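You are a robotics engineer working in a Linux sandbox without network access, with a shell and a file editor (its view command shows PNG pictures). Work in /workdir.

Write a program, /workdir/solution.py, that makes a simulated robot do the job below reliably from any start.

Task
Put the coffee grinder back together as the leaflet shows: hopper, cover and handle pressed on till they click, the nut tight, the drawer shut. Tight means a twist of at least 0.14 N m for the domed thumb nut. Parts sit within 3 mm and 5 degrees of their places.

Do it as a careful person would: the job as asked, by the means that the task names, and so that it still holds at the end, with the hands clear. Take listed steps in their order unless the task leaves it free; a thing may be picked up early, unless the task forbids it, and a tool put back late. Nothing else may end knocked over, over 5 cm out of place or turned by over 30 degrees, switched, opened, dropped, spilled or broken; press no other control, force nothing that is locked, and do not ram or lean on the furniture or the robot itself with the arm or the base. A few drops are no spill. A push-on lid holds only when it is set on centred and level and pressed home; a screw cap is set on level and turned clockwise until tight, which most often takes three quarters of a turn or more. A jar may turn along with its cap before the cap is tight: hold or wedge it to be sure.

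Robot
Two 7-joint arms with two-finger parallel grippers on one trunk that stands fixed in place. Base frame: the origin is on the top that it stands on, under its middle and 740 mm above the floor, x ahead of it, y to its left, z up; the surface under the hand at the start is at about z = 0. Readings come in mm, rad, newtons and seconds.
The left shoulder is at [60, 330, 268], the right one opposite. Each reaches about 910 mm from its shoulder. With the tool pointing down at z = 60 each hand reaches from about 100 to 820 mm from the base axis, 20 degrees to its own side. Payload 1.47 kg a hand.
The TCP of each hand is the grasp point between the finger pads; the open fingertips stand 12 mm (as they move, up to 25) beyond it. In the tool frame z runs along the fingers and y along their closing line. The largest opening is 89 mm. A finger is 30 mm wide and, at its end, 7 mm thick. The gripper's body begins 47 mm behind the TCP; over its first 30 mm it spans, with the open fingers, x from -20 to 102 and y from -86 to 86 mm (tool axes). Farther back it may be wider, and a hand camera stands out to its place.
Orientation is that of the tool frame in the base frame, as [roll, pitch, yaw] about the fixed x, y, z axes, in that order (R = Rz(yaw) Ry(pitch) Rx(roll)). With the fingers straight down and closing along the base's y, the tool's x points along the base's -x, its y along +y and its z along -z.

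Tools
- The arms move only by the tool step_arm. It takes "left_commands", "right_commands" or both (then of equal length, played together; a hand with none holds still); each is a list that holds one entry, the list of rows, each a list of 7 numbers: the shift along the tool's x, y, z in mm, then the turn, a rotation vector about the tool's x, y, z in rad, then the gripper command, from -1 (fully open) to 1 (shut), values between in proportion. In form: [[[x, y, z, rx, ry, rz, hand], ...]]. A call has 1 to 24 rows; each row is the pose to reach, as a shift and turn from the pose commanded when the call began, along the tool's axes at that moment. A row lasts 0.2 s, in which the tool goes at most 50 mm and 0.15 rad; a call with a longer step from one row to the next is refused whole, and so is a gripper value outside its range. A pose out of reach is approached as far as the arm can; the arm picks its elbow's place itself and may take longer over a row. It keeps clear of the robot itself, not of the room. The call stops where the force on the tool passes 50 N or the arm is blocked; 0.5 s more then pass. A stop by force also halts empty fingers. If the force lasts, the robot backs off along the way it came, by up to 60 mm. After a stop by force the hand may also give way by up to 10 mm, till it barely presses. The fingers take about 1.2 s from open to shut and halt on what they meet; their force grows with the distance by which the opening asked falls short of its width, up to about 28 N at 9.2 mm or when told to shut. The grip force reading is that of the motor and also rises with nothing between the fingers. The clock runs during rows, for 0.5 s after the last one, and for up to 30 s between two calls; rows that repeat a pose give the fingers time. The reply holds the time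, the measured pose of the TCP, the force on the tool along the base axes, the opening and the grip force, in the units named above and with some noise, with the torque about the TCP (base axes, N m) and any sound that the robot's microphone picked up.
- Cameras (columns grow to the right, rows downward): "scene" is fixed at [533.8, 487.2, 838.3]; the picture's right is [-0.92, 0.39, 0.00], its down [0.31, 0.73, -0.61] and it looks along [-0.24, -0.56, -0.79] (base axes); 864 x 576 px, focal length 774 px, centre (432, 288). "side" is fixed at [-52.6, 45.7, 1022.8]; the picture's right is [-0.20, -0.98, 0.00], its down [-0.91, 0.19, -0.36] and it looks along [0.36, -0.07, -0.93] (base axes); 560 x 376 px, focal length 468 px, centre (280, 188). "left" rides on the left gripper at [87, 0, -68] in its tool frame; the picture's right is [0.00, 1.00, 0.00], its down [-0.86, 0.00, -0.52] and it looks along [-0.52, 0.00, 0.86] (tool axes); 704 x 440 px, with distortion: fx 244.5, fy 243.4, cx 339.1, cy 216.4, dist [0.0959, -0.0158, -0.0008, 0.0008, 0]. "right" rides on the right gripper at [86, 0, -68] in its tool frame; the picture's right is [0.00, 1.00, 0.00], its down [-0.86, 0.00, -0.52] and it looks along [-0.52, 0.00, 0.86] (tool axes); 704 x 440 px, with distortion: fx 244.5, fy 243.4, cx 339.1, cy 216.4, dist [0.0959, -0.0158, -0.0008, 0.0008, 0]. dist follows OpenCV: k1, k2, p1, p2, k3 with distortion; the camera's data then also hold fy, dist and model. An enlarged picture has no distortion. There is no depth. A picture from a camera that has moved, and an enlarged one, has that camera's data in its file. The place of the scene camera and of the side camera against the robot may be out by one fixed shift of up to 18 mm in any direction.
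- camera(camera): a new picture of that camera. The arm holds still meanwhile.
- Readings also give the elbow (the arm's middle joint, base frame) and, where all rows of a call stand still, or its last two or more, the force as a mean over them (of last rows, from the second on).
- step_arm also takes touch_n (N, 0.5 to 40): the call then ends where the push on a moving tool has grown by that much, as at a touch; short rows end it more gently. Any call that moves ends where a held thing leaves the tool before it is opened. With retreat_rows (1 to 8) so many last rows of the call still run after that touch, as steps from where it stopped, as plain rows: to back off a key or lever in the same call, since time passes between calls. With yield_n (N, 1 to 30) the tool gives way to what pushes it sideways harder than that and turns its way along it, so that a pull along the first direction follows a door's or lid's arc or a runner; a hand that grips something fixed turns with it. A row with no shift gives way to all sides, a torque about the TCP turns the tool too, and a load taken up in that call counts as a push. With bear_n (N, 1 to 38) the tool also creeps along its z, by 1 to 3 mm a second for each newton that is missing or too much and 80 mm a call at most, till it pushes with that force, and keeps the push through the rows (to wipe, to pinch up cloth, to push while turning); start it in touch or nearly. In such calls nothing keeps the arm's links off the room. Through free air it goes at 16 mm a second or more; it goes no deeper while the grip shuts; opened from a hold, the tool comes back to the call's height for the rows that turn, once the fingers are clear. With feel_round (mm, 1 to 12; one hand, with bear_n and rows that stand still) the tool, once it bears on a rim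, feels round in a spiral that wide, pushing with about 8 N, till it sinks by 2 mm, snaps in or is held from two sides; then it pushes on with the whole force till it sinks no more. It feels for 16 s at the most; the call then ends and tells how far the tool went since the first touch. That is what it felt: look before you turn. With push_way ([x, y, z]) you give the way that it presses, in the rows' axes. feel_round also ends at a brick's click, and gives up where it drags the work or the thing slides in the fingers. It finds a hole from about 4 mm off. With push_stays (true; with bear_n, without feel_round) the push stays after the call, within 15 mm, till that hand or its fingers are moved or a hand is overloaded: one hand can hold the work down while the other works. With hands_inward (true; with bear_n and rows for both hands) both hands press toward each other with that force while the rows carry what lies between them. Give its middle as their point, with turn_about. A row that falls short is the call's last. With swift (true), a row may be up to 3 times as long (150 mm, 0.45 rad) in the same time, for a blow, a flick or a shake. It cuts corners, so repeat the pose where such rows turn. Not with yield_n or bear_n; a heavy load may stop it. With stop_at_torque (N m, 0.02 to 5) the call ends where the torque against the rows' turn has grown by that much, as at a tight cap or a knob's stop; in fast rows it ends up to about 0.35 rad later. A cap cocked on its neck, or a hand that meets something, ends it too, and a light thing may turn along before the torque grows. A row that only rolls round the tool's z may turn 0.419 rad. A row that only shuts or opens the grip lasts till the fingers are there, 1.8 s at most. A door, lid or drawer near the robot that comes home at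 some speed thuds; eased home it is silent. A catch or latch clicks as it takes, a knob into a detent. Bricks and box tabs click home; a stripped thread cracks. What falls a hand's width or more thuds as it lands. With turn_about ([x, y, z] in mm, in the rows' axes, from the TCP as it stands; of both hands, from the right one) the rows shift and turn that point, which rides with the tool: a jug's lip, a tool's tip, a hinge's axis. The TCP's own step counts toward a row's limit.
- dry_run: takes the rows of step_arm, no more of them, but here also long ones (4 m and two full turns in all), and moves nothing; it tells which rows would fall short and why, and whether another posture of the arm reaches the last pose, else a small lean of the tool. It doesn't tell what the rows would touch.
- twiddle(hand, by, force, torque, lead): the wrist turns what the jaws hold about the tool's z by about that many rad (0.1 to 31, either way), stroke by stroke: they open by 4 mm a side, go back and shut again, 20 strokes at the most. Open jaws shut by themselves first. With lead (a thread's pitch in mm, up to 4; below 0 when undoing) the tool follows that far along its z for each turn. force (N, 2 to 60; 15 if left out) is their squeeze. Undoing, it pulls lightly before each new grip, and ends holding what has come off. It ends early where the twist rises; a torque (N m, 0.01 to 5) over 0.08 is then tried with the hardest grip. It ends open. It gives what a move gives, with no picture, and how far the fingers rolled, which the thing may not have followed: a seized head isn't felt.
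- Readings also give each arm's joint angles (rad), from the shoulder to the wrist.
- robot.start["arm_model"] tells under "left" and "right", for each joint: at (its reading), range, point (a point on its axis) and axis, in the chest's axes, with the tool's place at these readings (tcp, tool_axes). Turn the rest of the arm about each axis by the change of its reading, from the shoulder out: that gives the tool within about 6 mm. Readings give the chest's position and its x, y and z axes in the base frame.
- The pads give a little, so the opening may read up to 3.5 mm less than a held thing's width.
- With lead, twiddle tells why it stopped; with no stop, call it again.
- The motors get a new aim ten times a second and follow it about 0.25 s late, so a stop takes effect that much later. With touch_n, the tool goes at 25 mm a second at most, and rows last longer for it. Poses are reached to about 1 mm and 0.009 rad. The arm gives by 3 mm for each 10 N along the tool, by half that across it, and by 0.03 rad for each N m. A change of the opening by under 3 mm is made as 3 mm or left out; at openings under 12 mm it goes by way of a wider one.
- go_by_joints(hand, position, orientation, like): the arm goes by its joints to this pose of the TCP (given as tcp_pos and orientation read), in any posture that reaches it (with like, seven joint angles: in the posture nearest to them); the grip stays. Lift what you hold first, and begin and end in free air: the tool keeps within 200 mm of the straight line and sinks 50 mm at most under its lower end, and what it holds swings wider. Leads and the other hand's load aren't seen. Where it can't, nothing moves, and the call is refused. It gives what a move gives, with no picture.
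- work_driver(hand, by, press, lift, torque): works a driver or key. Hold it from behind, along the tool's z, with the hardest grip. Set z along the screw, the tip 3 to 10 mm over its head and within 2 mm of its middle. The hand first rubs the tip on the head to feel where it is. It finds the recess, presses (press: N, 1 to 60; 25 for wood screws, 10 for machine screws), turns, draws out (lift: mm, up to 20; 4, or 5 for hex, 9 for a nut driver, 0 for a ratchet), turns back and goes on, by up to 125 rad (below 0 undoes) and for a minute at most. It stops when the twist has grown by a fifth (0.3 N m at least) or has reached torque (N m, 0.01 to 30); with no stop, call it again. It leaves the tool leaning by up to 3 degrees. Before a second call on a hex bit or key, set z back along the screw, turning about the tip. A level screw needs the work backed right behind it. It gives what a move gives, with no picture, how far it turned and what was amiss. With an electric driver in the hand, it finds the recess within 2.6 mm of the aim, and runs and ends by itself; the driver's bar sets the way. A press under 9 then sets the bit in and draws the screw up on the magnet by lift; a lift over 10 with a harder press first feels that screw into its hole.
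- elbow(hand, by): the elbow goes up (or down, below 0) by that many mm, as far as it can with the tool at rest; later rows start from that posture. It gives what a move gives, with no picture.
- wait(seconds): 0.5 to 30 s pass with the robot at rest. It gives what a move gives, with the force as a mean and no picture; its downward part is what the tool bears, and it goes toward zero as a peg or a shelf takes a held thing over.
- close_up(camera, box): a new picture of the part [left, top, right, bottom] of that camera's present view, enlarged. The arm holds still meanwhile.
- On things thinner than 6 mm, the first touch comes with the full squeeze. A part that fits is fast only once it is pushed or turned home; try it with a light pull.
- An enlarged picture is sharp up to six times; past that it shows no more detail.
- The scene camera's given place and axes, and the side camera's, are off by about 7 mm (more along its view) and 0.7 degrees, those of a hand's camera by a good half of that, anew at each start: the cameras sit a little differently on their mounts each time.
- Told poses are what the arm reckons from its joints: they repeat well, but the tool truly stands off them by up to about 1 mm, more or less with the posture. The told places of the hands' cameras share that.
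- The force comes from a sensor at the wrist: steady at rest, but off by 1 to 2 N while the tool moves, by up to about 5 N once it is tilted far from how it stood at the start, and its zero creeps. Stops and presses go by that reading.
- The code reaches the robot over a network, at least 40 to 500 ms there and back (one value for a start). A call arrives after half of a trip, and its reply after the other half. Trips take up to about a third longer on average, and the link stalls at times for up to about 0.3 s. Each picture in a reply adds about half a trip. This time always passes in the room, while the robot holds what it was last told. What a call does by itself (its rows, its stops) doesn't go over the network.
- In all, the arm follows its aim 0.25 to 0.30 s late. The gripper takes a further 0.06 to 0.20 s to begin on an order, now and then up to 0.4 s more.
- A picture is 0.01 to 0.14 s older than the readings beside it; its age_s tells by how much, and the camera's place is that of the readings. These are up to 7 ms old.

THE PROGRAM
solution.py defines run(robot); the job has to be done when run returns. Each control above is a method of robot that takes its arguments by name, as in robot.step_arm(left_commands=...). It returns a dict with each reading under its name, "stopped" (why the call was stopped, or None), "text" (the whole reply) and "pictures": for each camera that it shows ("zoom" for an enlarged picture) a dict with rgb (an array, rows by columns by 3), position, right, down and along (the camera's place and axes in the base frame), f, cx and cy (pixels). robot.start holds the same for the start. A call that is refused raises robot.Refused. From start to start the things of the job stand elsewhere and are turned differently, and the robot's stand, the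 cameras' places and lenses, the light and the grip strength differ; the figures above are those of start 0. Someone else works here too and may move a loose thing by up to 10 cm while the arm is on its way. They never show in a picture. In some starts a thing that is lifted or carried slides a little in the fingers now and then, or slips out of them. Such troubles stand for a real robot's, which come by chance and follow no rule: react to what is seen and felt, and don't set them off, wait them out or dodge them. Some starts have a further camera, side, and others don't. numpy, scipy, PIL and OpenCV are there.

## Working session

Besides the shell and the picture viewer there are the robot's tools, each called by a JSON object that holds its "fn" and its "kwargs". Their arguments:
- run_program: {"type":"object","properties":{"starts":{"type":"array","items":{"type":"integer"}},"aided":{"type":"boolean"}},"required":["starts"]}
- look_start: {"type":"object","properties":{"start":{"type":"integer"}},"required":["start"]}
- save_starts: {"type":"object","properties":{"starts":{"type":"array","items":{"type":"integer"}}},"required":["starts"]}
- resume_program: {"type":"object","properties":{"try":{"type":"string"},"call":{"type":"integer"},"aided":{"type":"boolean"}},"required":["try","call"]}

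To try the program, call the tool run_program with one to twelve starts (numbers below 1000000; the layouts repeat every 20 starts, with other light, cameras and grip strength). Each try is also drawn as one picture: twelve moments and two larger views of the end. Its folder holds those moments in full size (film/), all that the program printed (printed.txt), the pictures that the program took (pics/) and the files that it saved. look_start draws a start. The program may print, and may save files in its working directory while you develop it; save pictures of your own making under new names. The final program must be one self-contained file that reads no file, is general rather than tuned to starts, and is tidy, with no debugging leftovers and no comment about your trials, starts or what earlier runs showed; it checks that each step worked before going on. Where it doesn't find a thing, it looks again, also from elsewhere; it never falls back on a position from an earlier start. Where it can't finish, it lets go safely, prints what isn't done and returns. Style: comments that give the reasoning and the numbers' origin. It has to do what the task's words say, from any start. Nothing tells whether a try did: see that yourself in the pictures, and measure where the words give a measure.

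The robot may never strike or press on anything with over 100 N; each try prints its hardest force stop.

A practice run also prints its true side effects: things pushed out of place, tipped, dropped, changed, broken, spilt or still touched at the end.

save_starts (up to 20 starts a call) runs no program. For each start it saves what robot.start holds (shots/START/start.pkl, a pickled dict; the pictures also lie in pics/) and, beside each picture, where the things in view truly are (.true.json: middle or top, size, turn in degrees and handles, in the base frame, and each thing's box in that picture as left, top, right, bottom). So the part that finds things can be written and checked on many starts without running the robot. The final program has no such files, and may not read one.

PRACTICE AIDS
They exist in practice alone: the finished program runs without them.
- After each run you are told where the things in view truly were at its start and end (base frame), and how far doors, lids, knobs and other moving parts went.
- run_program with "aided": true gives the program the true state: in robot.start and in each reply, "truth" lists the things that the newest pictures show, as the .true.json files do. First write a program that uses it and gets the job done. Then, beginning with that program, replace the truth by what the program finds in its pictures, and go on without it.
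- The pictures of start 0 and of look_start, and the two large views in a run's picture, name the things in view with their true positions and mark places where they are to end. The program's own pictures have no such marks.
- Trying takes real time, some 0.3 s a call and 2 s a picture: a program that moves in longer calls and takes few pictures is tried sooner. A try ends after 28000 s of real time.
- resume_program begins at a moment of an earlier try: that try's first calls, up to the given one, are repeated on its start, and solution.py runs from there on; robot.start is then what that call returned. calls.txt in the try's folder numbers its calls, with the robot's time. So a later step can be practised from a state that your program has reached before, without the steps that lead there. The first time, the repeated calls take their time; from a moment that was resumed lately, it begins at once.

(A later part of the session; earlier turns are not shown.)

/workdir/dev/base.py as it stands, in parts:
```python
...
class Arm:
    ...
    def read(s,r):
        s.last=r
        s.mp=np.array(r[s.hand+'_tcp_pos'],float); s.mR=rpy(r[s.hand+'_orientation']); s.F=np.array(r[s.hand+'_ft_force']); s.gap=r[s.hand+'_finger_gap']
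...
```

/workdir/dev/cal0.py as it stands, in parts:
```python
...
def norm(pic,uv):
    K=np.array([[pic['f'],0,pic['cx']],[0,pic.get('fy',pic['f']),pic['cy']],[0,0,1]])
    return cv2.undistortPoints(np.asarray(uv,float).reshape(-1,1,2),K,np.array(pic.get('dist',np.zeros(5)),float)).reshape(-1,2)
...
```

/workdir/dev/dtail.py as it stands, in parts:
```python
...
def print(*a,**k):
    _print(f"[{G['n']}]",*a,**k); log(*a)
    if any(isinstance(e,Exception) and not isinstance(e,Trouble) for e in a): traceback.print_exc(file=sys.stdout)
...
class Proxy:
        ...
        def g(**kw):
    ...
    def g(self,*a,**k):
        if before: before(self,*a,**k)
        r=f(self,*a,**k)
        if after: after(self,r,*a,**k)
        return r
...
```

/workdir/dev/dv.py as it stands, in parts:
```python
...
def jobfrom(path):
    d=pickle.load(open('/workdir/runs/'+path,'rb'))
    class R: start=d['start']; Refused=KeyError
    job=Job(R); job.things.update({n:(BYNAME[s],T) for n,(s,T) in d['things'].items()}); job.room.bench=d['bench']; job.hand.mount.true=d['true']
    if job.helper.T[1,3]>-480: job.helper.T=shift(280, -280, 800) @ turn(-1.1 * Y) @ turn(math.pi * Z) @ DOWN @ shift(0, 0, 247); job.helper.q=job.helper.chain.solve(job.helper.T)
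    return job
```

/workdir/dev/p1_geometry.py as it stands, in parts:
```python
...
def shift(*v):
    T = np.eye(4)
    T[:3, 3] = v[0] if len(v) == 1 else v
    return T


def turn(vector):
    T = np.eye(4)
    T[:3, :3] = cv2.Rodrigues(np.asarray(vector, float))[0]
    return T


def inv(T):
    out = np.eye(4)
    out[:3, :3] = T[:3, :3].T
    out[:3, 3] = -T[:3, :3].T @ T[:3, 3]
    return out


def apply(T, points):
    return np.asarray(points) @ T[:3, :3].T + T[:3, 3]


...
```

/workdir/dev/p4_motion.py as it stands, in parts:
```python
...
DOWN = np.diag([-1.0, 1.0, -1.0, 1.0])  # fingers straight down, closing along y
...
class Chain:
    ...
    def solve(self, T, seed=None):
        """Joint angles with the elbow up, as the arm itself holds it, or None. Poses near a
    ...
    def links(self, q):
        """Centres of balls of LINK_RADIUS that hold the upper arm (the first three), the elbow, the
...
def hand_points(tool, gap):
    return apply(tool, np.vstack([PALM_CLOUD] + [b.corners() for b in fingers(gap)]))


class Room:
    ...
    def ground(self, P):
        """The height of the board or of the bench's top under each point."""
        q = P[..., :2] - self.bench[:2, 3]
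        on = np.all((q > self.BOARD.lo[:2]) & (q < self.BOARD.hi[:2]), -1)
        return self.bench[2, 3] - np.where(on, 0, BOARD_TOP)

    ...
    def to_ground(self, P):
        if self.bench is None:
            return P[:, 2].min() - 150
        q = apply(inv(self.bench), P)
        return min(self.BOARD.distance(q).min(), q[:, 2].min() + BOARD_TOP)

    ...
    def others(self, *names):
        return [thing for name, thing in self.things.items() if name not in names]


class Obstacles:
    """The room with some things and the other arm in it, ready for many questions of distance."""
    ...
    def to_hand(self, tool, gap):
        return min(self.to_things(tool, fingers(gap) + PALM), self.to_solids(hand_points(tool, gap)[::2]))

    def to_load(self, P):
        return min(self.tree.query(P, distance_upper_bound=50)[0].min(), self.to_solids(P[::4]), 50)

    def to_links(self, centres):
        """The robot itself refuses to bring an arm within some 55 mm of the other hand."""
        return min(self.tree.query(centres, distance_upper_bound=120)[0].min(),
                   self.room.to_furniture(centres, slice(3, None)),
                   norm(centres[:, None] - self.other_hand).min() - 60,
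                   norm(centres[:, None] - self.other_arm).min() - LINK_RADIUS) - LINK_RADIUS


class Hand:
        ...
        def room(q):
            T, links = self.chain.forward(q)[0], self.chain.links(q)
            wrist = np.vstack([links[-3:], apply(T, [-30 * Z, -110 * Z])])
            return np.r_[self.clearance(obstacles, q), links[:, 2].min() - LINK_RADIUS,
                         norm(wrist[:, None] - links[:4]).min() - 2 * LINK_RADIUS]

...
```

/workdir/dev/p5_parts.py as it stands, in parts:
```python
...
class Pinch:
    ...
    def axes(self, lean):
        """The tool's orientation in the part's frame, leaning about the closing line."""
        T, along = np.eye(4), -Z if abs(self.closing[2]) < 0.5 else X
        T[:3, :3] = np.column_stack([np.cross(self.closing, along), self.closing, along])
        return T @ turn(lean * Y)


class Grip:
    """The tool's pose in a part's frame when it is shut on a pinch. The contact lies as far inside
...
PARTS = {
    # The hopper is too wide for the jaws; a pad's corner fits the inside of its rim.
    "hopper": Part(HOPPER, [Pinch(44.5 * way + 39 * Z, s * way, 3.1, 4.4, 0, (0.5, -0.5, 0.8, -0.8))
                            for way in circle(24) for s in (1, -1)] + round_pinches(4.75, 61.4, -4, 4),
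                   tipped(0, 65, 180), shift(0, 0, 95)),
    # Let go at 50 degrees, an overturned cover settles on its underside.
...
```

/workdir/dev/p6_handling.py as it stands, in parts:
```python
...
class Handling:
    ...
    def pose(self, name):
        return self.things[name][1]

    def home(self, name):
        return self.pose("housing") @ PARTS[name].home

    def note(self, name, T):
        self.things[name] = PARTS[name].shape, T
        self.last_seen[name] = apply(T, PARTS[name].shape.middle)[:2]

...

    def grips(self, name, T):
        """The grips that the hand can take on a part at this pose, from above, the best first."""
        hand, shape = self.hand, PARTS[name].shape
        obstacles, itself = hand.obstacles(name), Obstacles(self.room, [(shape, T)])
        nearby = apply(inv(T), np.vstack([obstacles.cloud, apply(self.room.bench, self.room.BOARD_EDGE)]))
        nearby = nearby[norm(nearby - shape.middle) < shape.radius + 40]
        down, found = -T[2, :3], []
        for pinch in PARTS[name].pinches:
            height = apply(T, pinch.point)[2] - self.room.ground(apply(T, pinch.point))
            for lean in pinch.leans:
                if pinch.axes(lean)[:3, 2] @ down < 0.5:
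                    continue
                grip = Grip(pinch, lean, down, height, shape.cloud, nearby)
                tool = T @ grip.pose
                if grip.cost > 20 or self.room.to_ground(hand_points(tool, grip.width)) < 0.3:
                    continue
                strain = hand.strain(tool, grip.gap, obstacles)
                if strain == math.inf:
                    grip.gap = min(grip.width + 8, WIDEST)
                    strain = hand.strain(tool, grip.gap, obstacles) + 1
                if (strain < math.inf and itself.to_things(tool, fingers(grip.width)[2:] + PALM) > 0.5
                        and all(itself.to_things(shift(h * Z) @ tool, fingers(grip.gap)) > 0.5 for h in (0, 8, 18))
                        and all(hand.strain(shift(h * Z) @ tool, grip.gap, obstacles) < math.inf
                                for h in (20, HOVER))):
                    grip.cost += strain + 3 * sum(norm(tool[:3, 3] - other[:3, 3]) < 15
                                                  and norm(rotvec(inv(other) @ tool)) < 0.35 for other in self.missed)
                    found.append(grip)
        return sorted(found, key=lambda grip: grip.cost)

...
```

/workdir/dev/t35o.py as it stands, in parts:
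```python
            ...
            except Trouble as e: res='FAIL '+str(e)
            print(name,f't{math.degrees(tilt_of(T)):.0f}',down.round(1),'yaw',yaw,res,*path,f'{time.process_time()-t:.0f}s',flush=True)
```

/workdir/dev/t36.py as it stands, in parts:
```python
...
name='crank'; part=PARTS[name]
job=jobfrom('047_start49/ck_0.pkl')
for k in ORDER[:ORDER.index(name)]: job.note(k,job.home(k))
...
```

```bash
cd /workdir; cp runs/052_start50/show_0734_095_nut.jpg v/a.jpg; grep -n "see_housing\|look_closely nut\|look_closely crank\|see_spindle" runs/052_start43/log.txt | tail -8 | cut -c1-200; cat dev/p3_vision.py
```

```text
200:[654 1122s]  fit look_closely nut 0.10 e0 [ 428.  -338.8    7.5] y13.8 t89.3 moved [ 0.2 -0.  -0.2] 2.6deg TRUE [426.0, -339.0, 10.0] y94.0 t0
201:[654 1122s]  fit look_closely nut 0.34 e76 [ 426.6 -338.6    8.8] y-0.0 t0.8 moved [-0. -0.  0.] 0.0deg TRUE [426.0, -339.0, 10.0] y94.0 t0
203:[665 1142s]  fit see_housing housing 0.55 e204 [421.6 -53.5  57.3] y0.9 t0.0 moved [-0.1  0.8 -0.2] 0.0deg TRUE [421.0, -55.0, 58.0] y-90.0 t0
204:[672 1152s]  fit see_spindle spindle 0.23 e8 [421.2 -53.5 136.8] y-96.0 t0.3 moved [-0.4  0.1 -2.3] 8.6deg TRUE [421.0, -55.0, 139.0] y-89.0 t0
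214:[711 1211s]  fit look_closely nut 0.43 e104 [421.3 -53.5 217.6] y9.2 t1.6 moved [ 0.6  0.1 -1.2] 1.8deg TRUE [421.0, -54.0, 219.0] y103.0 t1
215:[717 1221s]  fit look_closely crank 0.29 e138 [421.6 -90.3 200.8] y-88.5 t3.9 moved [-0.2  0.9 -0.3] 0.5deg TRUE [421.0, -91.0, 201.0] y-89.0 t4
228:[774 1476s]  fit look_closely nut 0.44 e90 [422.1 -54.8 212.9] y9.2 t0.6 moved [ 0.8 -1.3 -4.6] 1.9deg TRUE [422.0, -55.0, 214.0] y-102.0 t1
234:[790 1502s]  fit look_closely crank 0.32 e157 [422.6 -91.4 202.5] y-89.0 t0.5 moved [ 1.  -0.7  0.3] 0.5deg TRUE [422.0, -92.0, 202.0] y-90.0 t1

# ============================================================================
# Pictures, and fitting a shape's edges to them
# ============================================================================

def frame_of(picture):
    u, _, v = np.linalg.svd(np.column_stack([picture[k] for k in ("right", "down", "along")]))
    T = shift(picture["position"])
    T[:3, :3] = u @ v
    return T


class Mount:
    """Where the hand camera sits in the tool frame: as told, and as it truly does."""

    def __init__(self, told):
        self.told, self.true = told, told


def clearness(gx, gy, nx, ny):
    """How clearly (0 to 1) colour gradients show an edge with this normal, and their size along it.
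    A gradient of 0.025 a pixel, about that of the bench's wood grain, counts half."""
    across = norm(gx * nx + gy * ny)
    return np.maximum(across - 1.5 * norm(gy * nx - gx * ny), 0) / (across + 0.025), across


class View:
    """An enlarged picture of the hand camera (these have no distortion), aimed at a point."""

    known = ()  # ends of the lines in the picture whose edges are left out

    def __init__(self, picture, mount, gap, aim):
        self.rgb, self.mount = picture["rgb"], mount
        self.focal = np.array([picture["f"], picture.get("fy", picture["f"])])
        self.centre = np.array([picture["cx"], picture["cy"]]) - 0.5
        self.size = np.array(self.rgb.shape[1::-1])
        self.tool = frame_of(picture) @ inv(mount.told)
        self.fingers = [Box(*zip(b.lo - 2, b.hi + 2)) for b in fingers(gap) + PALM[:1]]
        self.slopes = {}
        self.scale = self.pixels_per_mm(aim)

    @property
    def camera(self):
        return self.tool @ self.mount.true

    def project(self, P, camera=None):
        P = apply(inv(self.camera if camera is None else camera), P)
        return P[..., :2] / np.maximum(P[..., 2:], 1) * self.focal + self.centre

    def shows(self, P, others=()):
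        """Which points are in the picture and not behind the fingers or other (shape, pose)s."""
        u = self.project(P)
        seen = np.all((u > 2) & (u < self.size - 3), 1)
        eye = self.camera[:3, 3]
        for solid, T in [(box, self.tool) for box in self.fingers] + list(others):
            seen[seen] = ~solid.hides(apply(inv(T), P[seen]), apply(inv(T), eye))
        return seen

    def pixels_per_mm(self, point):
        C = self.camera
        return self.focal[0] / max((point - C[:3, 3]) @ C[:3, 2], 20)

    def brightness(self, P):
        """That of each point, as a share of the picture's median."""
        u, v = np.clip(np.round(self.project(P)).astype(int), 0, self.size - 1).T
        return self.rgb[v, u].mean(1) / max(np.median(self.rgb[::8, ::8].mean(2)), 1)

    def without(self, things):
        """The same view, blind to edges that run within 2.5 mm of those of these (shape, pose)s."""
        view = copy.copy(self)
        view.slopes, view.known = {}, []
        for shape, T in things:
            P, tangent = shape.edges(apply(inv(T), self.camera[:3, 3]))
            seen = self.shows(apply(T, P), [thing for thing in things if thing[0] is not shape])
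            view.known += zip(*(self.project(apply(T, P + s * shape.step * tangent)[seen]) for s in (-0.5, 0.5)))
        return view

    def slope(self, level):
        """Colour gradients, halved in size level times. Logarithms make them independent of the
        light; colour counts double against brightness, so that shadows count for less."""
        if level not in self.slopes:
            image = np.log(self.rgb.astype(np.float32) + 20)
            grey = image.mean(2, keepdims=True)
            image = grey + 2 * (image - grey)
            for _ in range(level):
                image = cv2.pyrDown(image)
            image = cv2.GaussianBlur(image, (0, 0), 0.8 if level else 1.1)
            gx, gy = (cv2.Sobel(image, -1, *d, scale=1 / 8) for d in ((1, 0), (0, 1)))
            if self.known:
                normals, size = np.zeros((*image.shape[:2], 2), np.float32), 2 ** level
                for a, b in self.known:
                    cv2.line(normals, np.round(a / size).astype(int), np.round(b / size).astype(int),
                             (b - a)[::-1] * [1, -1] / norm(b - a), round(5 * self.scale / size) + 2)
                nx, ny = normals[..., :1], normals[..., 1:]
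                across = gx * nx + gy * ny
                gx, gy = gx - across * nx, gy - across * ny
            self.slopes[level] = gx, gy
        return self.slopes[level]

    def edge_strength(self, u, normal, offsets, level):
        """How clearly (0 to 1) an edge runs across each normal, at each offset along it."""
        at = ((u[:, None] + normal[:, None] * offsets[:, None]) / 2 ** level).astype(np.float32)
        gx, gy = (cv2.remap(g, at, None, cv2.INTER_LINEAR) for g in self.slope(level))
        return clearness(gx, gy, normal[:, 0, None, None], normal[:, 1, None, None])


class Contour:
    """A shape's visible edge points in some views, with the edges that the pictures show
    within reach (mm) on either side of them."""

    SAMPLES = 41

    def __init__(self, shape, T, views, reach, others):
        self.reach = reach
        self.offsets = np.linspace(-reach, reach, self.SAMPLES)
        self.pivot = apply(T, shape.middle)
        tables = []
        for i, view in enumerate(views):
            C = view.camera
            P, tangent = shape.edges(apply(inv(T), C[:3, 3]))
            P, tangent = apply(T, P), tangent @ T[:3, :3].T
            seen = view.shows(P, others)
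            P, tangent = P[seen], tangent[seen]
            if len(P) < 5:
                continue
            u = view.project(P)
            along = view.project(P + 0.1 * tangent) - u
            normal = along[:, ::-1] * [1, -1] / norm(along)[:, None]
            scale = view.pixels_per_mm(self.pivot)
            # How far (mm) each point moves along its normal as it moves along the base's axes,
            # as the part turns about its middle, and as the camera shifts and turns on its mount.
            way = np.column_stack([((view.project(P + 0.1 * a) - u) * normal).sum(1)
                                   for a in (X, Y, Z)]) / (0.1 * scale)
            moves = np.hstack([way, np.cross(P - self.pivot, way),
                               -way @ C[:3, :3], -np.cross(P - C[:3, 3], way) @ C[:3, :3]])
            level = int(np.clip(math.log2(scale * max(reach / 16, 0.22)) + 0.5, 0, 3))
            # The arm stands off its reading by up to 1 mm, so each of several views may shift a little.
            slack = np.zeros((len(P), 2 * len(views)))
            slack[:, 2 * i:2 * i + 2] = normal * 0.5 * (len(views) > 1)
            # Neighbouring points share their errors: a view counts like 30 independent ones.
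            tables.append((moves, slack, np.full(len(P), 30 / len(P)),
                           *view.edge_strength(u, normal, self.offsets * scale, level)))
        self.count = sum(len(t[0]) for t in tables)
        if self.count:
            self.moves, self.slack, self.share, self.strength, self.slope = map(np.concatenate, zip(*tables))

    def peaks(self):
        """The offset and clearness of each sample that is the crest of an edge."""
        a, b, c = self.slope[:, :-2], self.slope[:, 1:-1], self.slope[:, 2:]
        crest = (b > a) & (b >= c)
        between_samples = np.where(crest, (a - c) / np.minimum(2 * (a - 2 * b + c), -1e-9), 0)
        step = self.offsets[1] - self.offsets[0]
        return self.offsets[1:-1] + between_samples * step, self.strength[:, 1:-1] * crest

    def sweep(self, freedom, rng):
        """The best of many random moves, drawn ever closer round the best so far. The columns of
        freedom are the likely moves, one standard deviation each."""
        pick = slice(None, None, self.count // 350 + 1)
        step = self.offsets[1] - self.offsets[0]
        moves = (self.moves[pick] @ freedom / step).astype(np.float32)
        table = self.strength[pick] - self.strength[pick].mean(1, keepdims=True)
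        table[:, [0, -1]] = 0
        rows = np.arange(len(table)) * self.SAMPLES
        best = np.zeros((1, freedom.shape[1]))
        for spread, blur in ((1.0, 2.0), (0.45, 1.3), (0.2, 0.8), (0.08, 0.5)):
            smooth = cv2.GaussianBlur(table, (13, 1), blur).ravel()
            tries = best[rng.integers(len(best), size=2500)]
            tries = np.vstack([best, tries + spread * rng.standard_normal(tries.shape)])
            at = np.clip(tries.astype(np.float32) @ moves.T + self.SAMPLES / 2, 0, self.SAMPLES - 1)
            merit = smooth[at.astype(int) + rows].mean(1) - 0.002 * (tries ** 2).sum(1)
            best = tries[np.argsort(-merit)[:25]]
        return freedom @ best[0]

    def settle(self, freedom):
        """Least squares on the nearest crests, with an ever narrower reach. Gives the move and its
        support: the mean clearness of the edges on the contour, less that of those beside it."""
        offsets, clear = self.peaks()
        A = np.hstack([self.moves @ freedom, self.slack])
        x = np.zeros(A.shape[1])

        def near(width, beside=0.0):
            return clear * np.exp(-0.5 * (((offsets - (A @ x)[:, None]) / self.reach - beside) / width) ** 2)

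        for width in (0.3, 0.25, 0.2, 0.15, 0.12, 0.1, 0.1):
            weight = near(width)
            total = weight.sum(1)
            aim = (weight * offsets).sum(1) / (total + 1e-9)
            w = self.share * total / (total + 0.15)
            x = np.linalg.solve(A.T @ (A * w[:, None]) + 0.1 * np.eye(len(x)), A.T @ (w * aim))
        on, *off = (near(0.11, beside).max(1).mean() for beside in (0, -0.6, -0.4, 0.4, 0.6))
        return freedom @ x[:freedom.shape[1]], on - np.mean(off)


def freedom_of(shifts=(), turns=(), mount=(0, 0)):
    """Columns of likely moves: shifts and turns of the part (base frame), and of the camera."""
    columns = [np.r_[v, np.zeros(9)] for v in shifts] + [np.r_[0, 0, 0, v, np.zeros(6)] for v in turns]
    columns += [np.eye(12)[6 + i] * mount[i // 3] for i in range(6) if mount[i // 3]]
    return np.array(columns).T


class Match:
    """A fitted pose. Its support is about 0 for a chance fit. Its evidence also grows with the length
    of edge that is explained, which tells a part from itself turned over."""

    def __init__(self, pose, support=0.0, count=0):
        self.pose, self.support, self.evidence = pose, support, count * (support - 0.1)


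def fit(shape, T, views, freedom, reach, others=(), finest=3.0):
    """Moves the pose T (and the camera's mount, if it is free) till the shape's edges lie on
    those of the pictures, looking for them first within reach and at last within finest mm."""
    rng = np.random.default_rng(0)
    first = reach
    while True:
        contour = Contour(shape, T, views, reach, others)
        if contour.count < 20:
            return Match(T)
        if reach > finest:
            move = contour.sweep(freedom * reach / first, rng)
        else:
            move, support = contour.settle(freedom)
        T = shift(move[:3]) @ about(contour.pivot, move[3:6]) @ T
        views[0].mount.true = views[0].mount.true @ shift(move[6:9]) @ turn(move[9:])
        if reach <= finest:
            return Match(T, support, contour.count)
        reach = max(reach / 2.2, finest)
```

View /workdir/runs/052_start50/show_0734_095_nut.jpg

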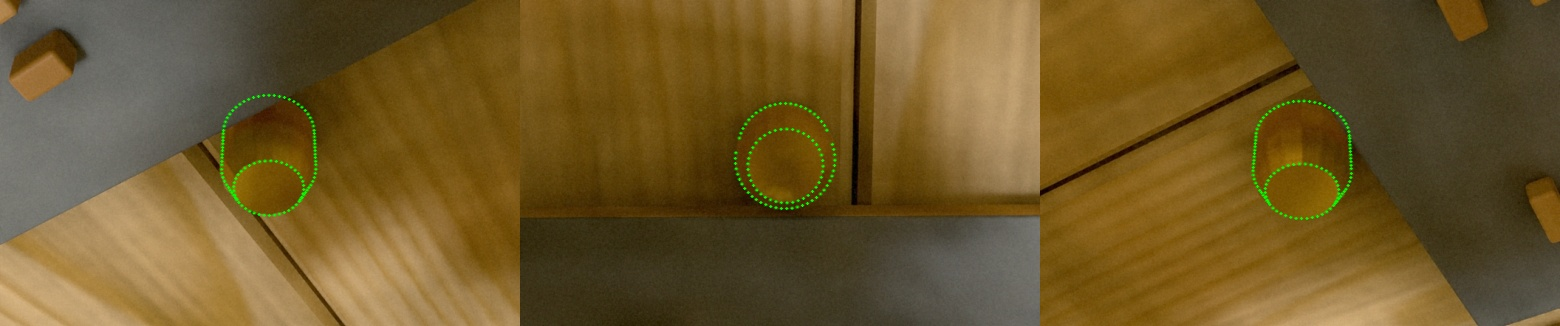

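```bash
cd /workdir; export OMP_NUM_THREADS=1 OPENBLAS_NUM_THREADS=1; cat > dev/t38.py <<'EOF'
exec(open('/workdir/dev/dv.py').read())
job=jobfrom('052_start50/ck_8.pkl'); name='nut'; T=shift(438.4,-301.5,0); job.note(name,T); self=job
print(job.room.bench[:3,3])
hand, shape = self.hand, PARTS[name].shape
obstacles, itself = hand.obstacles(name), Obstacles(self.room, [(shape, T)])
nearby = apply(inv(T), np.vstack([obstacles.cloud, apply(self.room.bench, self.room.BOARD_EDGE)]))
nearby = nearby[norm(nearby - shape.middle) < shape.radius + 40]
down=-T[2,:3]
for pinch in PARTS[name].pinches:
    height = apply(T, pinch.point)[2] - self.room.ground(apply(T, pinch.point))
    for lean in pinch.leans:
        if pinch.axes(lean)[:3, 2] @ down < 0.5: continue
        grip = Grip(pinch, lean, down, height, shape.cloud, nearby); tool=T@grip.pose
        if grip.cost<40:
            q=hand.chain.solve(tool)
            print(pinch.closing.round(2),f'lean {lean:.1f} cost {grip.cost:.1f}',grip.pose[:3,3].round(1),'ground',[round(self.room.to_ground(hand_points(tool,g)),1) for g in (grip.width,grip.width+8,grip.gap)],'ik',q is not None, q is not None and (round(obstacles.to_hand(tool,30),1),round(obstacles.to_links(hand.chain.links(q)),1)))
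EOF
python3 dev/t38.py
```

```text
[420.4  -54.56  10.  ]
[ 1. -0.  0.] lean -0.8 cost 5.5 [ 0.   7.8 32.4] ground [np.float64(-8.8), np.float64(-8.8), np.float64(-8.8)] ik True (np.float64(3.5), np.float64(-51.5))
[ 1. -0.  0.] lean -0.6 cost 3.3 [ 0.   3.3 31.2] ground [np.float64(2.1), np.float64(2.1), np.float64(2.1)] ik True (np.float64(3.5), np.float64(-28.4))
[ 1. -0.  0.] lean -0.4 cost 2.4 [-0.  -1.4 31. ] ground [np.float64(2.1), np.float64(2.4), np.float64(3.0)] ik True (np.float64(4.4), np.float64(-31.0))
[ 1. -0.  0.] lean -0.2 cost 1.5 [-0.  -5.4 29.5] ground [np.float64(2.1), np.float64(2.4), np.float64(3.0)] ik True (np.float64(17.1), np.float64(-5.5))
[ 1. -0.  0.] lean 0.0 cost 0.5 [-0. -7. 27.] ground [np.float64(2.0), np.float64(2.3), np.float64(2.9)] ik False False
[ 1. -0.  0.] lean 0.6 cost 3.3 [-0.  -3.3 31.2] ground [np.float64(2.2), np.float64(2.4), np.float64(2.9)] ik False False
[ 1. -0.  0.] lean 0.8 cost 4.3 [-0.  -8.5 30.2] ground [np.float64(2.1), np.float64(2.3), np.float64(2.7)] ik False False
[ 1. -0.  0.] lean 1.0 cost 5.1 [ -0.  -12.8  28.5] ground [np.float64(2.4), np.float64(2.6), np.float64(2.9)] ik False False
[0.97 0.26 0.  ] lean -0.2 cost 4.6 [ 2.3 -8.6 32.5] ground [np.float64(5.1), np.float64(5.4), np.float64(4.4)] ik False False
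[0.97 0.26 0.  ] lean 0.0 cost 1.7 [  3.4 -12.6  29.5] ground [np.float64(4.5), np.float64(4.5), np.float64(3.5)] ik False False
[0.97 0.26 0.  ] lean 1.0 cost 5.2 [  3.4 -12.9  28.2] ground [np.float64(2.1), np.float64(2.3), np.float64(2.6)] ik False False
[-0.97  0.26  0.  ] lean -1.0 cost 5.2 [ -3.4 -12.9  28.2] ground [np.float64(-33.4), np.float64(-33.4), np.float64(-33.4)] ik False False
[-0.97  0.26  0.  ] lean 0.0 cost 1.7 [ -3.4 -12.6  29.5] ground [np.float64(4.5), np.float64(4.5), np.float64(3.5)] ik False False
[-0.97  0.26  0.  ] lean 0.2 cost 4.6 [-2.3 -8.6 32.5] ground [np.float64(5.1), np.float64(5.4), np.float64(4.4)] ik True (30, np.float64(-0.4))
[-1. -0.  0.] lean -1.0 cost 5.1 [  0.  -12.8  28.5] ground [np.float64(-33.1), np.float64(-33.1), np.float64(-33.1)] ik False False
[-1. -0.  0.] lean -0.8 cost 4.3 [ 0.  -8.5 30.2] ground [np.float64(-10.9), np.float64(-10.9), np.float64(-10.9)] ik False False
[-1. -0.  0.] lean -0.6 cost 3.3 [ 0.  -3.3 31.2] ground [np.float64(2.2), np.float64(2.4), np.float64(2.9)] ik False False
[-1. -0.  0.] lean 0.0 cost 0.5 [ 0. -7. 27.] ground [np.float64(2.0), np.float64(2.3), np.float64(2.9)] ik False False
[-1. -0.  0.] lean 0.2 cost 1.5 [ 0.  -5.4 29.5] ground [np.float64(2.1), np.float64(2.4), np.float64(3.0)] ik True (30, np.float64(-5.5))
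[-1. -0.  0.] lean 0.4 cost 2.4 [ 0.  -1.4 31. ] ground [np.float64(2.1), np.float64(2.4), np.float64(3.0)] ik True (np.float64(30.0), np.float64(-31.0))
[-1. -0.  0.] lean 0.6 cost 3.3 [-0.   3.3 31.2] ground [np.float64(2.2), np.float64(2.4), np.float64(2.9)] ik True (np.float64(20.5), np.float64(-28.4))
[-1. -0.  0.] lean 0.8 cost 5.5 [-0.   7.8 32.4] ground [np.float64(4.2), np.float64(4.4), np.float64(4.9)] ik True (np.float64(2.6), np.float64(-51.5))
[-0.97 -0.26  0.  ] lean -1.0 cost 5.2 [  3.4 -12.9  28.2] ground [np.float64(-33.4), np.float64(-33.4), np.float64(-33.4)] ik False False
[-0.97 -0.26  0.  ] lean 0.0 cost 1.7 [  3.4 -12.6  29.5] ground [np.float64(4.5), np.float64(4.5), np.float64(3.5)] ik False False
[-0.97 -0.26  0.  ] lean 0.2 cost 4.6 [ 2.3 -8.6 32.5] ground [np.float64(5.1), np.float64(5.4), np.float64(4.4)] ik True (30, np.float64(-0.3))
[ 0.97 -0.26  0.  ] lean -0.2 cost 4.6 [-2.3 -8.6 32.5] ground [np.float64(5.1), np.float64(5.4), np.float64(4.4)] ik True (np.float64(18.7), np.float64(-0.4))
[ 0.97 -0.26  0.  ] lean 0.0 cost 1.7 [ -3.4 -12.6  29.5] ground [np.float64(4.5), np.float64(4.5), np.float64(3.5)] ik False False
[ 0.97 -0.26  0.  ] lean 1.0 cost 5.2 [ -3.4 -12.9  28.2] ground [np.float64(2.1), np.float64(2.3), np.float64(2.6)] ik False False
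```

```bash
cd /workdir; python3 - <<'EOF'
import json,glob,numpy as np
TRUE={'grounds drawer':'drawer','burr ring':'ring','knurled collar':'collar','fibre washer':'washer','grinder crank':'crank','bean hopper':'hopper','hopper cover':'cover','domed thumb nut':'nut','crank handle':'handle','grinder housing':'housing'}
for n in range(20):
    out={}
    for f in glob.glob(f'shots/{n}/pics/*.true.json'):
        for t in json.load(open(f))['things']:
            if t['name'] in TRUE: out[TRUE[t['name']]]=t
    H=np.array(out['housing']['centre'][:2])
    print(n,H.astype(int),*[f"{k[:3]}{tuple(int(v) for v in np.array(out[k]['centre'][:2])-H)}".replace(' ','') for k in('drawer','ring','hopper','cover','collar','washer','crank','nut','handle') if k in out])
EOF
cat dev/p4b_search.py
```

```text
0 [420 -55] dra(-78,-274) rin(66,142) hop(-203,10) cov(-102,278) col(55,-195) was(-5,-195) cra(10,-269) nut(-18,-142) han(87,220)
1 [ 370 -105] dra(-162,-212) rin(-140,288) hop(-168,-23) cov(-77,170) col(55,-195) was(-5,-195) cra(-20,-228) nut(62,-284) han(-195,112)
2 [420 -55] dra(-187,-185) rin(-159,0) hop(102,251) cov(-77,170) col(55,-195) was(-5,-195) cra(15,-252) nut(0,-125) han(-158,91)
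3 [420 -55] dra(-179,-141) rin(-94,220) hop(-187,129) cov(-144,12) col(55,-195) was(-5,-195) cra(-27,-153) nut(6,-284) han(-60,285)
4 [ 420 -155] dra(-189,8) rin(-172,196) hop(98,252) cov(-77,170) col(55,-195) was(-5,-195) cra(33,-283) nut(-42,-89) han(-7,247)
5 [420 -55] dra(-191,-28) rin(-113,265) hop(66,143) cov(-140,136) col(55,-195) was(-5,-195) cra(-47,-190) nut(9,-278) han(4,272)
6 [ 370 -105] dra(-114,-214) rin(-197,177) hop(55,131) cov(-77,170) col(55,-195) was(-5,-195) cra(27,-259) nut(0,-125) han(-134,268)
7 [420 -55] dra(-177,-233) rin(-141,7) hop(96,235) cov(-123,167) col(55,-195) was(19,-203) cra(-31,-216) nut(82,-254) han(-172,284)
8 [420 -55] dra(-211,-186) rin(-124,68) hop(90,169) cov(-119,293) col(55,-195) was(-5,-195) cra(-35,-292) nut(-19,-109) han(-179,-48)
9 [ 370 -105] dra(-158,-247) rin(-198,257) hop(-33,272) cov(-187,-39) col(55,-195) was(-5,-195) cra(-58,-135) nut(-18,-289) han(-218,45)
10 [420 -55] dra(-141,-253) rin(-203,-16) hop(102,168) cov(-146,102) col(55,-195) was(-5,-195) cra(-26,-94) nut(19,-248) han(-93,280)
11 [420 -55] dra(-147,-125) rin(-234,94) hop(-146,292) cov(87,202) col(55,-195) was(-5,-195) cra(-47,-155) nut(58,-284) han(63,93)
12 [370 -55] dra(-187,-8) rin(-184,147) hop(37,259) cov(-77,170) col(55,-195) was(-5,-195) cra(-45,-229) nut(-7,-105) han(-159,233)
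13 [ 370 -105] dra(-170,-173) rin(-121,294) hop(43,223) cov(-189,57) col(55,-195) was(-5,-195) cra(-47,-155) nut(0,-125) han(-184,265)
14 [420 -55] dra(-155,-115) rin(-187,220) hop(75,266) cov(-126,109) col(55,-195) was(-5,-195) cra(-47,-155) nut(-32,-275) han(-139,0)
15 [420 -55] dra(-167,-191) rin(-122,44) hop(44,229) cov(-77,170) col(55,-195) was(-5,-195) cra(-30,-148) nut(57,-257) han(-142,258)
16 [ 420 -105] dra(-194,-122) rin(-217,31) hop(53,218) cov(-191,278) col(55,-195) was(-5,-195) cra(-47,-155) nut(-17,-261) han(-110,1)
17 [420 -55] dra(-168,-39) rin(-48,281) hop(99,231) cov(-53,127) col(55,-195) was(-5,-195) cra(-27,-216) nut(67,-259) han(-138,289)
18 [420 -55] dra(-177,-198) rin(-127,87) hop(-5,151) cov(-146,-28) col(55,-195) was(-5,-195) cra(-26,-256) nut(55,-274) han(-6,250)
19 [420 -55] dra(-128,-187) rin(-115,132) hop(86,175) cov(-74,249) col(55,-195) was(-5,-195) cra(-14,-223) nut(54,-277) han(-185,-22)

# ============================================================================
# Searching the bench for a part
# ============================================================================

class Survey:
    """Wide views of a patch of the bench, or of a higher top, prepared for trying a shape at every
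    place in it."""

    GRID, TILE, POINTS, BINS = 4.0, 20, 64, 8
    outlines = {}

    def __init__(self, views, low, high, top=None):
        self.views, self.top = views, top
        xs, ys = (np.arange(a, b, self.GRID) for a, b in zip(low, high))
        self.xy = np.stack(np.meshgrid(xs, ys, indexing="ij"), -1).reshape(-1, 2)
        cells = np.stack(np.meshgrid(np.arange(len(xs)), np.arange(len(ys)), indexing="ij"), -1) // self.TILE
        tile = (cells @ [1000, 1]).ravel()
        self.tiles = [np.flatnonzero(tile == t) for t in np.unique(tile)]
        self.maps = [self.edge_maps(view) for view in views]

    def edge_maps(self, view):
        """For each direction, how much clearer than round about an edge runs within 2.5 mm."""
        level = int(np.clip(math.log2(view.scale / 1.1), 0, 3))
        gx, gy = view.slope(level)
        scale = view.scale / 2 ** level
        size = 2 * round(2.2 * scale) + 1
        maps = []
        for angle in np.arange(self.BINS) * math.pi / self.BINS:
            clear = clearness(gx, gy, math.cos(angle), math.sin(angle))[0]
            clear = cv2.dilate(clear, cv2.getStructuringElement(cv2.MORPH_ELLIPSE, (size, size)))
            clear = cv2.GaussianBlur(clear, (0, 0), scale) - cv2.blur(clear, (round(25 * scale),) * 2)
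            clear[[0, -1]] = clear[:, [0, -1]] = 0
            maps.append(clear)
        return np.array(maps), level

    def outline(self, shape, way):
        """Some of the shape's edge points as seen from a direction; kept for each 10 degrees."""
        key = shape, tuple(np.round(6 * way / norm(way)))
        if key not in self.outlines:
            P, tangent = shape.edges(shape.middle + 330 * np.array(key[1]) / norm(key[1]))
            pick = np.linspace(0, len(P) - 1, self.POINTS).astype(int)
            self.outlines[key] = P[pick] - shape.middle, tangent[pick]
        return self.outlines[key]

    def scores(self, shape, R, middles, seen):
        """The match for the shape turned by R with its middle at each place; seen tells for each
        view which places it shows."""
        total = np.zeros(len(middles))
        for view, (maps, level), shown in zip(self.views, self.maps, seen):
            if not shown.any():
                continue
            back, eye = inv(view.camera), view.camera[:3, 3]
            height, width = maps.shape[1:]
            lens = np.eye(3)
            lens[:2] = np.column_stack([np.diag(view.focal), view.centre + 0.5]) / 2 ** level
            for tile in self.tiles:
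                tile = tile[shown[tile]]
                if not len(tile):
                    continue
                centre = middles[tile].mean(0)
                P, tangent = self.outline(shape, (eye - centre) @ R)
                P, tangent = P @ (lens @ back[:3, :3] @ R).T, tangent @ (lens @ back[:3, :3] @ R).T
                A = apply(back, middles[tile]) @ lens.T
                at = A.mean(0) + P
                along = tangent[:, :2] * at[:, 2:] - at[:, :2] * tangent[:, 2:]
                bins = np.round(np.arctan2(along[:, 0], -along[:, 1]) / math.pi * self.BINS).astype(np.int32)
                u, v, w = (a[:, None] + p for a, p in zip(A.T.astype(np.float32), P.T.astype(np.float32)))
                u, v = np.clip(u / w, 0, width - 1).astype(np.int32), np.clip(v / w, 0, height - 1).astype(np.int32)
                total[tile] += maps.ravel().take((bins % self.BINS * height + v) * width + u).mean(1)
        # Where few views see a place, a good match may be luck.
        return total / (seen.sum(0) + 1.0)

    def candidates(self, shape, stances, others, count):
        """The best few poses that lie apart. A stance is an orientation, and the height of the
        shape's lowest point at each place (NaN where it can't stand like that)."""
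        height = (self.top or BOARD_TOP) + np.clip(shape.middle[2], 4, 25)
        places = np.column_stack([self.xy, np.full(len(self.xy), height)])
        seen = np.array([view.shows(places, others) for view in self.views], bool).reshape(-1, len(places))
        for other, T in others:
            seen &= other.distance(apply(inv(T), places)) > 3
        found = []
        for R, lowest in stances:
            possible = ~np.isnan(lowest)
            rise = -((shape.cloud - shape.middle) @ R[2]).min()
            middles = np.column_stack([self.xy, np.nan_to_num(lowest) + rise])
            scores = self.scores(shape, R, middles, seen & possible)
            for _ in range(count):
                best = scores.argmax()
                T = shift(middles[best])
                T[:3, :3] = R
                found.append((scores[best], T @ shift(-shape.middle)))
                scores[norm(self.xy - self.xy[best]) < 20] = 0
        kept = []
        for score, T in sorted(found, key=lambda f: -f[0]):
            if all(norm(apply(T, shape.middle) - apply(K, shape.middle)) > 14
                   or norm(rotvec(inv(K) @ T)) > 0.6 for _, K in kept):
                kept.append((score, T))
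                if len(kept) == count:
                    break
        return kept

    def stances(self, room, part, thorough):
        """The ways in which a part may stand: on the ground, on the fixtures or astride the board's
        edge; if thorough, also tipped over or propped up by anything."""
        shape, beyond = part.shape, self.xy - room.bench[:2, 3]
        beyond = np.column_stack([beyond - room.BOARD.hi[:2], room.BOARD.lo[:2] - beyond])
        at_edge = (beyond.max(1) > -12) & (beyond.max(1) < 0.6 * shape.radius)
        ground = np.full(len(self.xy), self.top) if self.top else room.ground(self.xy)
        fixtures = cKDTree(apply(room.bench, FIXTURES.cloud)[:, :2]).query(self.xy)[0] < 0.5 * shape.radius + 3
        for down in part.rests if thorough else part.rests[:1]:
            turns = 1 if part.round and abs(down[2]) > 0.99 else int(np.clip(shape.radius, 16, 44))
            for yaw in np.arange(turns) * 2 * math.pi / turns:
                R = (turn(yaw * Z) @ turn(swing(down, -Z)))[:3, :3]
                yield R, ground
                if shape.radius < 50:
                    yield R, np.where(fixtures, ground + 7.5, np.nan)
                if down[2] > -0.99:
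                    continue
                for side, way in enumerate((X, Y, -X, -Y)):
                    for tilt in (0.2, 0.35) if part.round else (0.17,):
                        yield (turn(tilt * np.cross(Z, way))[:3, :3] @ R,
                               np.where(at_edge & (beyond.argmax(1) == side), ground.min(), np.nan))
                if thorough:
                    for tilt in 0.35 * circle(8) if part.round else (0.7 * X, -0.7 * X, 0.22 * Y, -0.22 * Y):
                        yield R @ turn(tilt)[:3, :3], ground
```

```bash
cd /workdir; export OMP_NUM_THREADS=1 OPENBLAS_NUM_THREADS=1; cat > dev/t39.py <<'EOF'
"""coverage map: t39.py RUN part"""
exec(open('/workdir/dev/dv.py').read())
ORDER=['drawer','ring','spindle','hopper','cover','collar','washer','crank','nut','handle']
name=sys.argv[2]; part=PARTS[name]; job=jobfrom(sys.argv[1]+'/ck_0.pkl'); rng=np.random.default_rng(0)
for k in ORDER[:ORDER.index(name)]: job.note(k,job.home(k))
for k in ORDER[ORDER.index(name):]: job.things.pop(k,None)
B=job.room.bench; print(name,B[:2,3].round(),'right at',job.helper.T[:3,3].round())
L,R=job.hand,job.helper
def parked(h):
    h.T=shift(280, -280*h.chain.mirror, 800) @ turn(-1.1 * Y) @ turn(math.pi * Z) @ DOWN @ shift(0, 0, 247); h.q=h.chain.solve(h.T)
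parked(L); 
if R.T[1,3]>-480: parked(R)
fix=Obstacles(job.room,job.room.others()); t=time.process_time()
ys=[-110,-140,-170,-200,-222,-248,-255,-270,-290,-310,-330]; xs=range(-110,111,20)
print('      '+''.join(f'{x:5d}' for x in xs))
for y in ys:
    row=''
    for x in xs:
        T=B@shift(x,y,0); T[2,3]=job.room.ground(T[:3,3]); T=T@turn(rng.uniform(0,6.28)*Z)@shift(-part.shape.middle*[1,1,0])
        P=apply(T,part.shape.cloud)
        if fix.to_load(P[P[:,2]>T[2,3]+0.5])<1.5 or np.ptp(job.room.ground(P))>0: row+='     '; continue
        job.hand,job.helper=L,R; g=job.grips(name,T); c=f'L{g[0].cost:.0f}' if g else '.'
        if not g:
            job.hand,job.helper=R,L; g=job.grips(name,T); c=f'R{g[0].cost:.0f}' if g else '.'
        row+=f'{c:>5}'
    print(f'{y:5d} '+row,flush=True)
print(f'{time.process_time()-t:.0f}s')
EOF
(timeout 560 python3 dev/t39.py 049_start64 nut > /tmp/o.txt 2>&1 &) ; timeout 560 python3 dev/t39.py 052_start50 nut > /tmp/n.txt 2>&1; sleep 20; cat /tmp/n.txt /tmp/o.txt
```

```text
nut [419. -54.] right at [ 189. -594.  310.]
       -110  -90  -70  -50  -30  -10   10   30   50   70   90  110
 -110    L1   L1   L2             L4   L9                         
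 -140    L1   L1   L1             L2   L3                         
 -170    L1   L1   L1   L1   L2   L1   L1   L2   L1   L2          
 -200    L1   L1                            L2                    
 -222    L1   L1   L1   L1   L2   L1   L1   L2   L2   L3          
 -248    L1   L1   L1   L1   L1   L4    .    .    .   R5   R6     
 -255    L1   L1   L1   L1   L1   L2   L4   R5   R5   R5   R5     
 -270    L1   L1   L1   L2   L2   L2   L2   L2   L3   L4   L5     
 -290    L1   L2   L2   L2   L2   L2   L3   L3   L3   L5   L5     
 -310    L2   L2   L2   L2   L3   L3   L3   L3   L5   L5   L7     
 -330    L3   L3   L3   L3   L3   L4   L5   L5   L5   L6   L7     
137s
nut [ 421. -156.] right at [ 500. -280.  688.]
       -110  -90  -70  -50  -30  -10   10   30   50   70   90  110
 -110    L1   L1   L2             R5   R5                         
 -140    L1   L1   L1             L3   L4                         
 -170    L1   L1   L1   L2   L5   L6   L5   L7   R1   R2          
 -200    L2   L2                            L5                    
 -222    L2   L2   L3   L3   L4   L5   L5   L6   R1   L8          
 -248    L3   L3   L3   L4   R1   R1   R1   R1   R1   R1   R1     
 -255    L3   L3   L3   L3   L5   R1   R1   R1   R1   R1   R1     
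 -270    L3   L3   L4   L4   L4   L5   L6   L8   R1   R1   R1     
 -290    L4   L4   L4   L4   L4   L6   L8   R1   R1   R1   R2     
 -310    L4   L4   L6   L6   L6   R3   R3   R3   R3   R3   R3     
 -330    L5   L5   L5   L7   R4   R3   R4   R3   R4   R4   R4     
138s
```

```bash
cd /workdir; export OMP_NUM_THREADS=1 OPENBLAS_NUM_THREADS=1; python3 - <<'EOF'
p='dev/p6_handling.py'; s=open(p).read()
s=s.replace('''    def grips(self, name, T):
        """The grips that the hand can take on a part at this pose, from above, the best first."""
        hand, shape''','''    def grips(self, name, T):
        """The grips that the hand can take on a part at this pose, from above, the best first.
        In a tight corner only a lean in between the usual ones may do."""
        return next(filter(None, (self.grips_leaning(name, T, more) for more in (0, 0.1, 0.05, -0.05))), [])

    def grips_leaning(self, name, T, more):
        hand, shape''')
s=s.replace('''            for lean in pinch.leans:
''','''            for lean in np.add(pinch.leans, more):
''')
open(p,'w').write(s)
p='dev/t39.py'; s=open(p).read()
s=s.replace("print('      '+","if len(sys.argv)>3: ys=eval(sys.argv[3]); xs=eval(sys.argv[4])\nprint('      '+")
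open(p,'w').write(s)
EOF
(timeout 560 python3 dev/t39.py 051_start53 nut "[-105,-125,-160,-215,-246.5,-248,-251,-255]" "range(-20,101,10)" > /tmp/o.txt 2>&1 &) ; timeout 560 python3 dev/t39.py 052_start50 nut "[-105,-125,-160,-215,-246.5,-248,-251,-255]" "range(-20,101,10)" > /tmp/n.txt 2>&1; sleep 20; cat /tmp/n.txt /tmp/o.txt; grep -c "fit calibrate" runs/0[45]*/printed.txt runs/05*/log.txt | grep -v ":[03]$"
```

```text
nut [419. -54.] right at [ 189. -594.  310.]
        -20  -10    0   10   20   30   40   50   60   70   80   90  100
 -105    L4   L5   L5   L7    .    .                       L4          
 -125    L3   L3   L3   L2   L4                                        
 -160    L1   L1   L1   L1   L2   L2   L2   L2   L2   L2   L2          
 -215    L2             L1   L2   L2                       L2          
Traceback (most recent call last):
  File "/workdir/dev/t39.py", line 27, in <module>
    print(f'{y:5d} '+row,flush=True)
            ^^^^^^
ValueError: Unknown format code 'd' for object of type 'float'
nut [ 370. -104.] right at [ 500. -280.  688.]
        -20  -10    0   10   20   30   40   50   60   70   80   90  100
 -105    L4   L5   L5   L7   R5    .                       L4          
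 -125    L3   L3   L3   L4   L4                                        
 -160    L1   L1   L1   L2   L2   L2   L2   L2   L2   L2   L2          
 -215    L2             L3   L3   L3                       L4          
Traceback (most recent call last):
  File "/workdir/dev/t39.py", line 27, in <module>
    print(f'{y:5d} '+row,flush=True)
            ^^^^^^
ValueError: Unknown format code 'd' for object of type 'float'
runs/042_start42/printed.txt:9
runs/042_start47/printed.txt:6
runs/046_start67/printed.txt:6
runs/049_start64/printed.txt:6
runs/052_start50/log.txt:21
runs/052_start55/log.txt:6
```

```bash
cd /workdir; export OMP_NUM_THREADS=1 OPENBLAS_NUM_THREADS=1; sed -i "s/{y:5d} /{y:5.0f} /" dev/t39.py
(timeout 560 python3 dev/t39.py 051_start53 nut "[-246,-248,-251,-255]" "range(-20,101,10)" > /tmp/o.txt 2>&1 &) ; timeout 560 python3 dev/t39.py 052_start50 nut "[-246,-248,-251,-255]" "range(-20,101,10)" > /tmp/n.txt 2>&1; sleep 20; cat /tmp/n.txt /tmp/o.txt; awk '/===== nut/{f=1} f' runs/052_start55/log.txt | head -40 | grep -v "fit look_closely" | cut -c1-200
```

```text
nut [419. -54.] right at [ 189. -594.  310.]
        -20  -10    0   10   20   30   40   50   60   70   80   90  100
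 -246    L3   L2   L2   L2   L4   L6   L4   R8   R5   R8   R8   R6     
 -248    L3   L2   L7   L2   L3   L5   R8   R7   R5   R5   R5   R5     
 -251    L2   L3   L3   L2   L3   L3   R5   R5   R5   R5   R5   R5     
 -255    L2   L2   L3   L3   L4   L4   L4   L5   R5   R5   R5   R5     
53s
nut [ 370. -104.] right at [ 500. -280.  688.]
        -20  -10    0   10   20   30   40   50   60   70   80   90  100
 -246    L3   L4   R1   R1   R1   R1   R1   R1   R1   R1   R1   R1     
 -248    L3   L3   R1   R1   R1   R1   R1   R1   R1   R1   R1   R1     
 -251    L3   L4   R1   R1   R1   R1   R1   R1   R1   R1   R1   R1     
 -255    L2   L3   R1   L4   R1   R1   R1   R1   R1   R1   R1   R1     
67s
[676 1128s] ===== nut
[685 1142s]  fit levelled nut 0.31 e67 [ 475.8 -312.4    9.5] y0.0 t0.0 moved [-0.1  0.2  0. ] 0.0deg TRUE [477.0, -312.0, 10.0] y-23.0 t0
[695 1161s]  fit see_housing housing 0.36 e169 [420.3 -55.9  57.5] y0.0 t0.0 moved [ 0.6 -0.2  0. ] 0.0deg TRUE [421.0, -55.0, 58.0] y-90.0 t0
[701 1170s]  fit see_spindle spindle 0.44 e21 [419.8 -56.1 139.4] y-88.4 t0.3 moved [-0.5 -0.2  0.3] 0.8deg TRUE [420.0, -55.0, 139.0] y-90.0 t0
[701 1170s] spindle tip [-0.76 -0.49  0.  ] [420.  -55.9  63.3] y-88.2 t0.2 TRUE [420.0, -55.0, 139.0] y-90.0 t0
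[718 1203s]  fit calibrate housing 0.40 e439 [420.9 -54.8  57.7] y0.2 t0.0 moved [0.6 1.  0.2] 0.2deg TRUE [421.0, -55.0, 58.0] y-90.0 t0
[718 1203s]  fit calibrate housing 0.40 e443 [420.9 -54.9  57.7] y0.2 t0.0 moved [ 0. -0.  0.] 0.0deg TRUE [421.0, -55.0, 58.0] y-90.0 t0
[718 1203s]  fit calibrate housing 0.41 e449 [420.9 -54.8  57.8] y0.2 t0.0 moved [-0.   0.   0.1] 0.0deg TRUE [421.0, -55.0, 58.0] y-90.0 t0
[718 1203s] mount [-2.3 -2.5 -0.2] y-0.1 t0.6
[729 1222s]  fit levelled nut 0.43 e100 [ 477.6 -311.6    9.5] y-0.0 t0.0 moved [-0.   0.1  0. ] 0.0deg TRUE [477.0, -312.0, 10.0] y-23.0 t0
[729 1222s] pick nut lean 0.60 cost 5.8 gap 38 w 21.6 [ 0.86  3.22 31.23]
[731 1227s]  random route right 5
[738 1246s]  fit pick nut 0.42 e34 [ 476.7 -311.8    9.5] y-0.0 t0.0 moved [-0.9 -0.2  0. ] 0.0deg TRUE [477.0, -312.0, 10.0] y-23.0 t0
[750 1260s]  fit seen_in_hand nut 0.25 e9 [ 477.  -311.4    9.3] y-0.1 t1.8 moved [-0.1  0.4 -0.3] 2.0deg TRUE [477.0, -312.0, 10.0] y-23.0 t0
[751 1263s]  gap 21.6
[751 1263s] put_down [300.3  64.1  10. ] y0.0 t0.0
[755 1270s]  fit seen_in_hand nut 0.33 e14 [299.2  65.7  65. ] y-0.2 t4.9 moved [-0.8  0.6  0.6] 2.9deg TRUE [300.0, 65.0, 64.0] y-23.0 t0
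[755 1270s]  load [0. 0. 0.] y0.0 t0.0 21.6 TRUE [300.0, 65.0, 64.0] y-23.0 t0
[767 1288s]  fit levelled nut 0.46 e117 [300.7  64.5  19.5] y0.2 t0.0 moved [0.  0.1 0. ] 0.0deg TRUE [301.0, 64.0, 20.0] y-23.0 t0
[776 1305s]  fit levelled nut 0.44 e112 [299.5  63.9  19.5] y0.2 t0.0 moved [0.  0.1 0. ] 0.0deg TRUE [301.0, 64.0, 20.0] y-23.0 t0
[776 1305s] pick nut lean 0.00 cost 0.8 gap 38 w 21.6 [ 0.    0.   26.96]
[781 1316s]  fit pick nut 0.50 e45 [299.7  63.6  19.5] y0.2 t0.0 moved [ 0.2 -0.2  0. ] 0.0deg TRUE [301.0, 64.0, 20.0] y-23.0 t0
[793 1330s]  fit seen_in_hand nut 0.44 e23 [298.6  64.   19.6] y0.2 t1.5 moved [-1.3  0.2  0.7] 1.9deg TRUE [300.0, 64.0, 20.0] y-23.0 t0
[794 1331s]  gap 22.0
[797 1335s]  fit seen_in_hand nut 0.44 e22 [419.1 -57.1 246.2] y46.4 t2.3 moved [ 0.3  0.5 -1.5] 0.6deg TRUE [421.0, -57.0, 247.0] y20.0 t0
[797 1335s]  load [-0.   0.1 -1.5] y0.0 t0.5 22.0 TRUE [421.0, -57.0, 247.0] y20.0 t0
[798 1336s]   force [419.8 -56.5 264.2] [-0.5  0.7 -1.5]
[801 1342s]  fed nut [ 0.4  0.3 -0.9]
[837 1466s] twiddle 20.944 7 [420.8, -56.1, 231.8] [-0.2, 0.5, -0.7] [-0.05, -0.01, 0.01] 32.8 -2.728 R [-1.8, 1.6, 0.0] 
[838 1466s]   peek housing [421.0, -55.0, 58.0] y-90.0 t0 | hopper [421.0, -55.0, 127.0] y4.0 t0 | cover [421.0, -55.0, 160.0] y-105.0 t0 | spindle [422.0, -56.0, 139.0] y-102.0 t0 | crank [419.0, -93
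```

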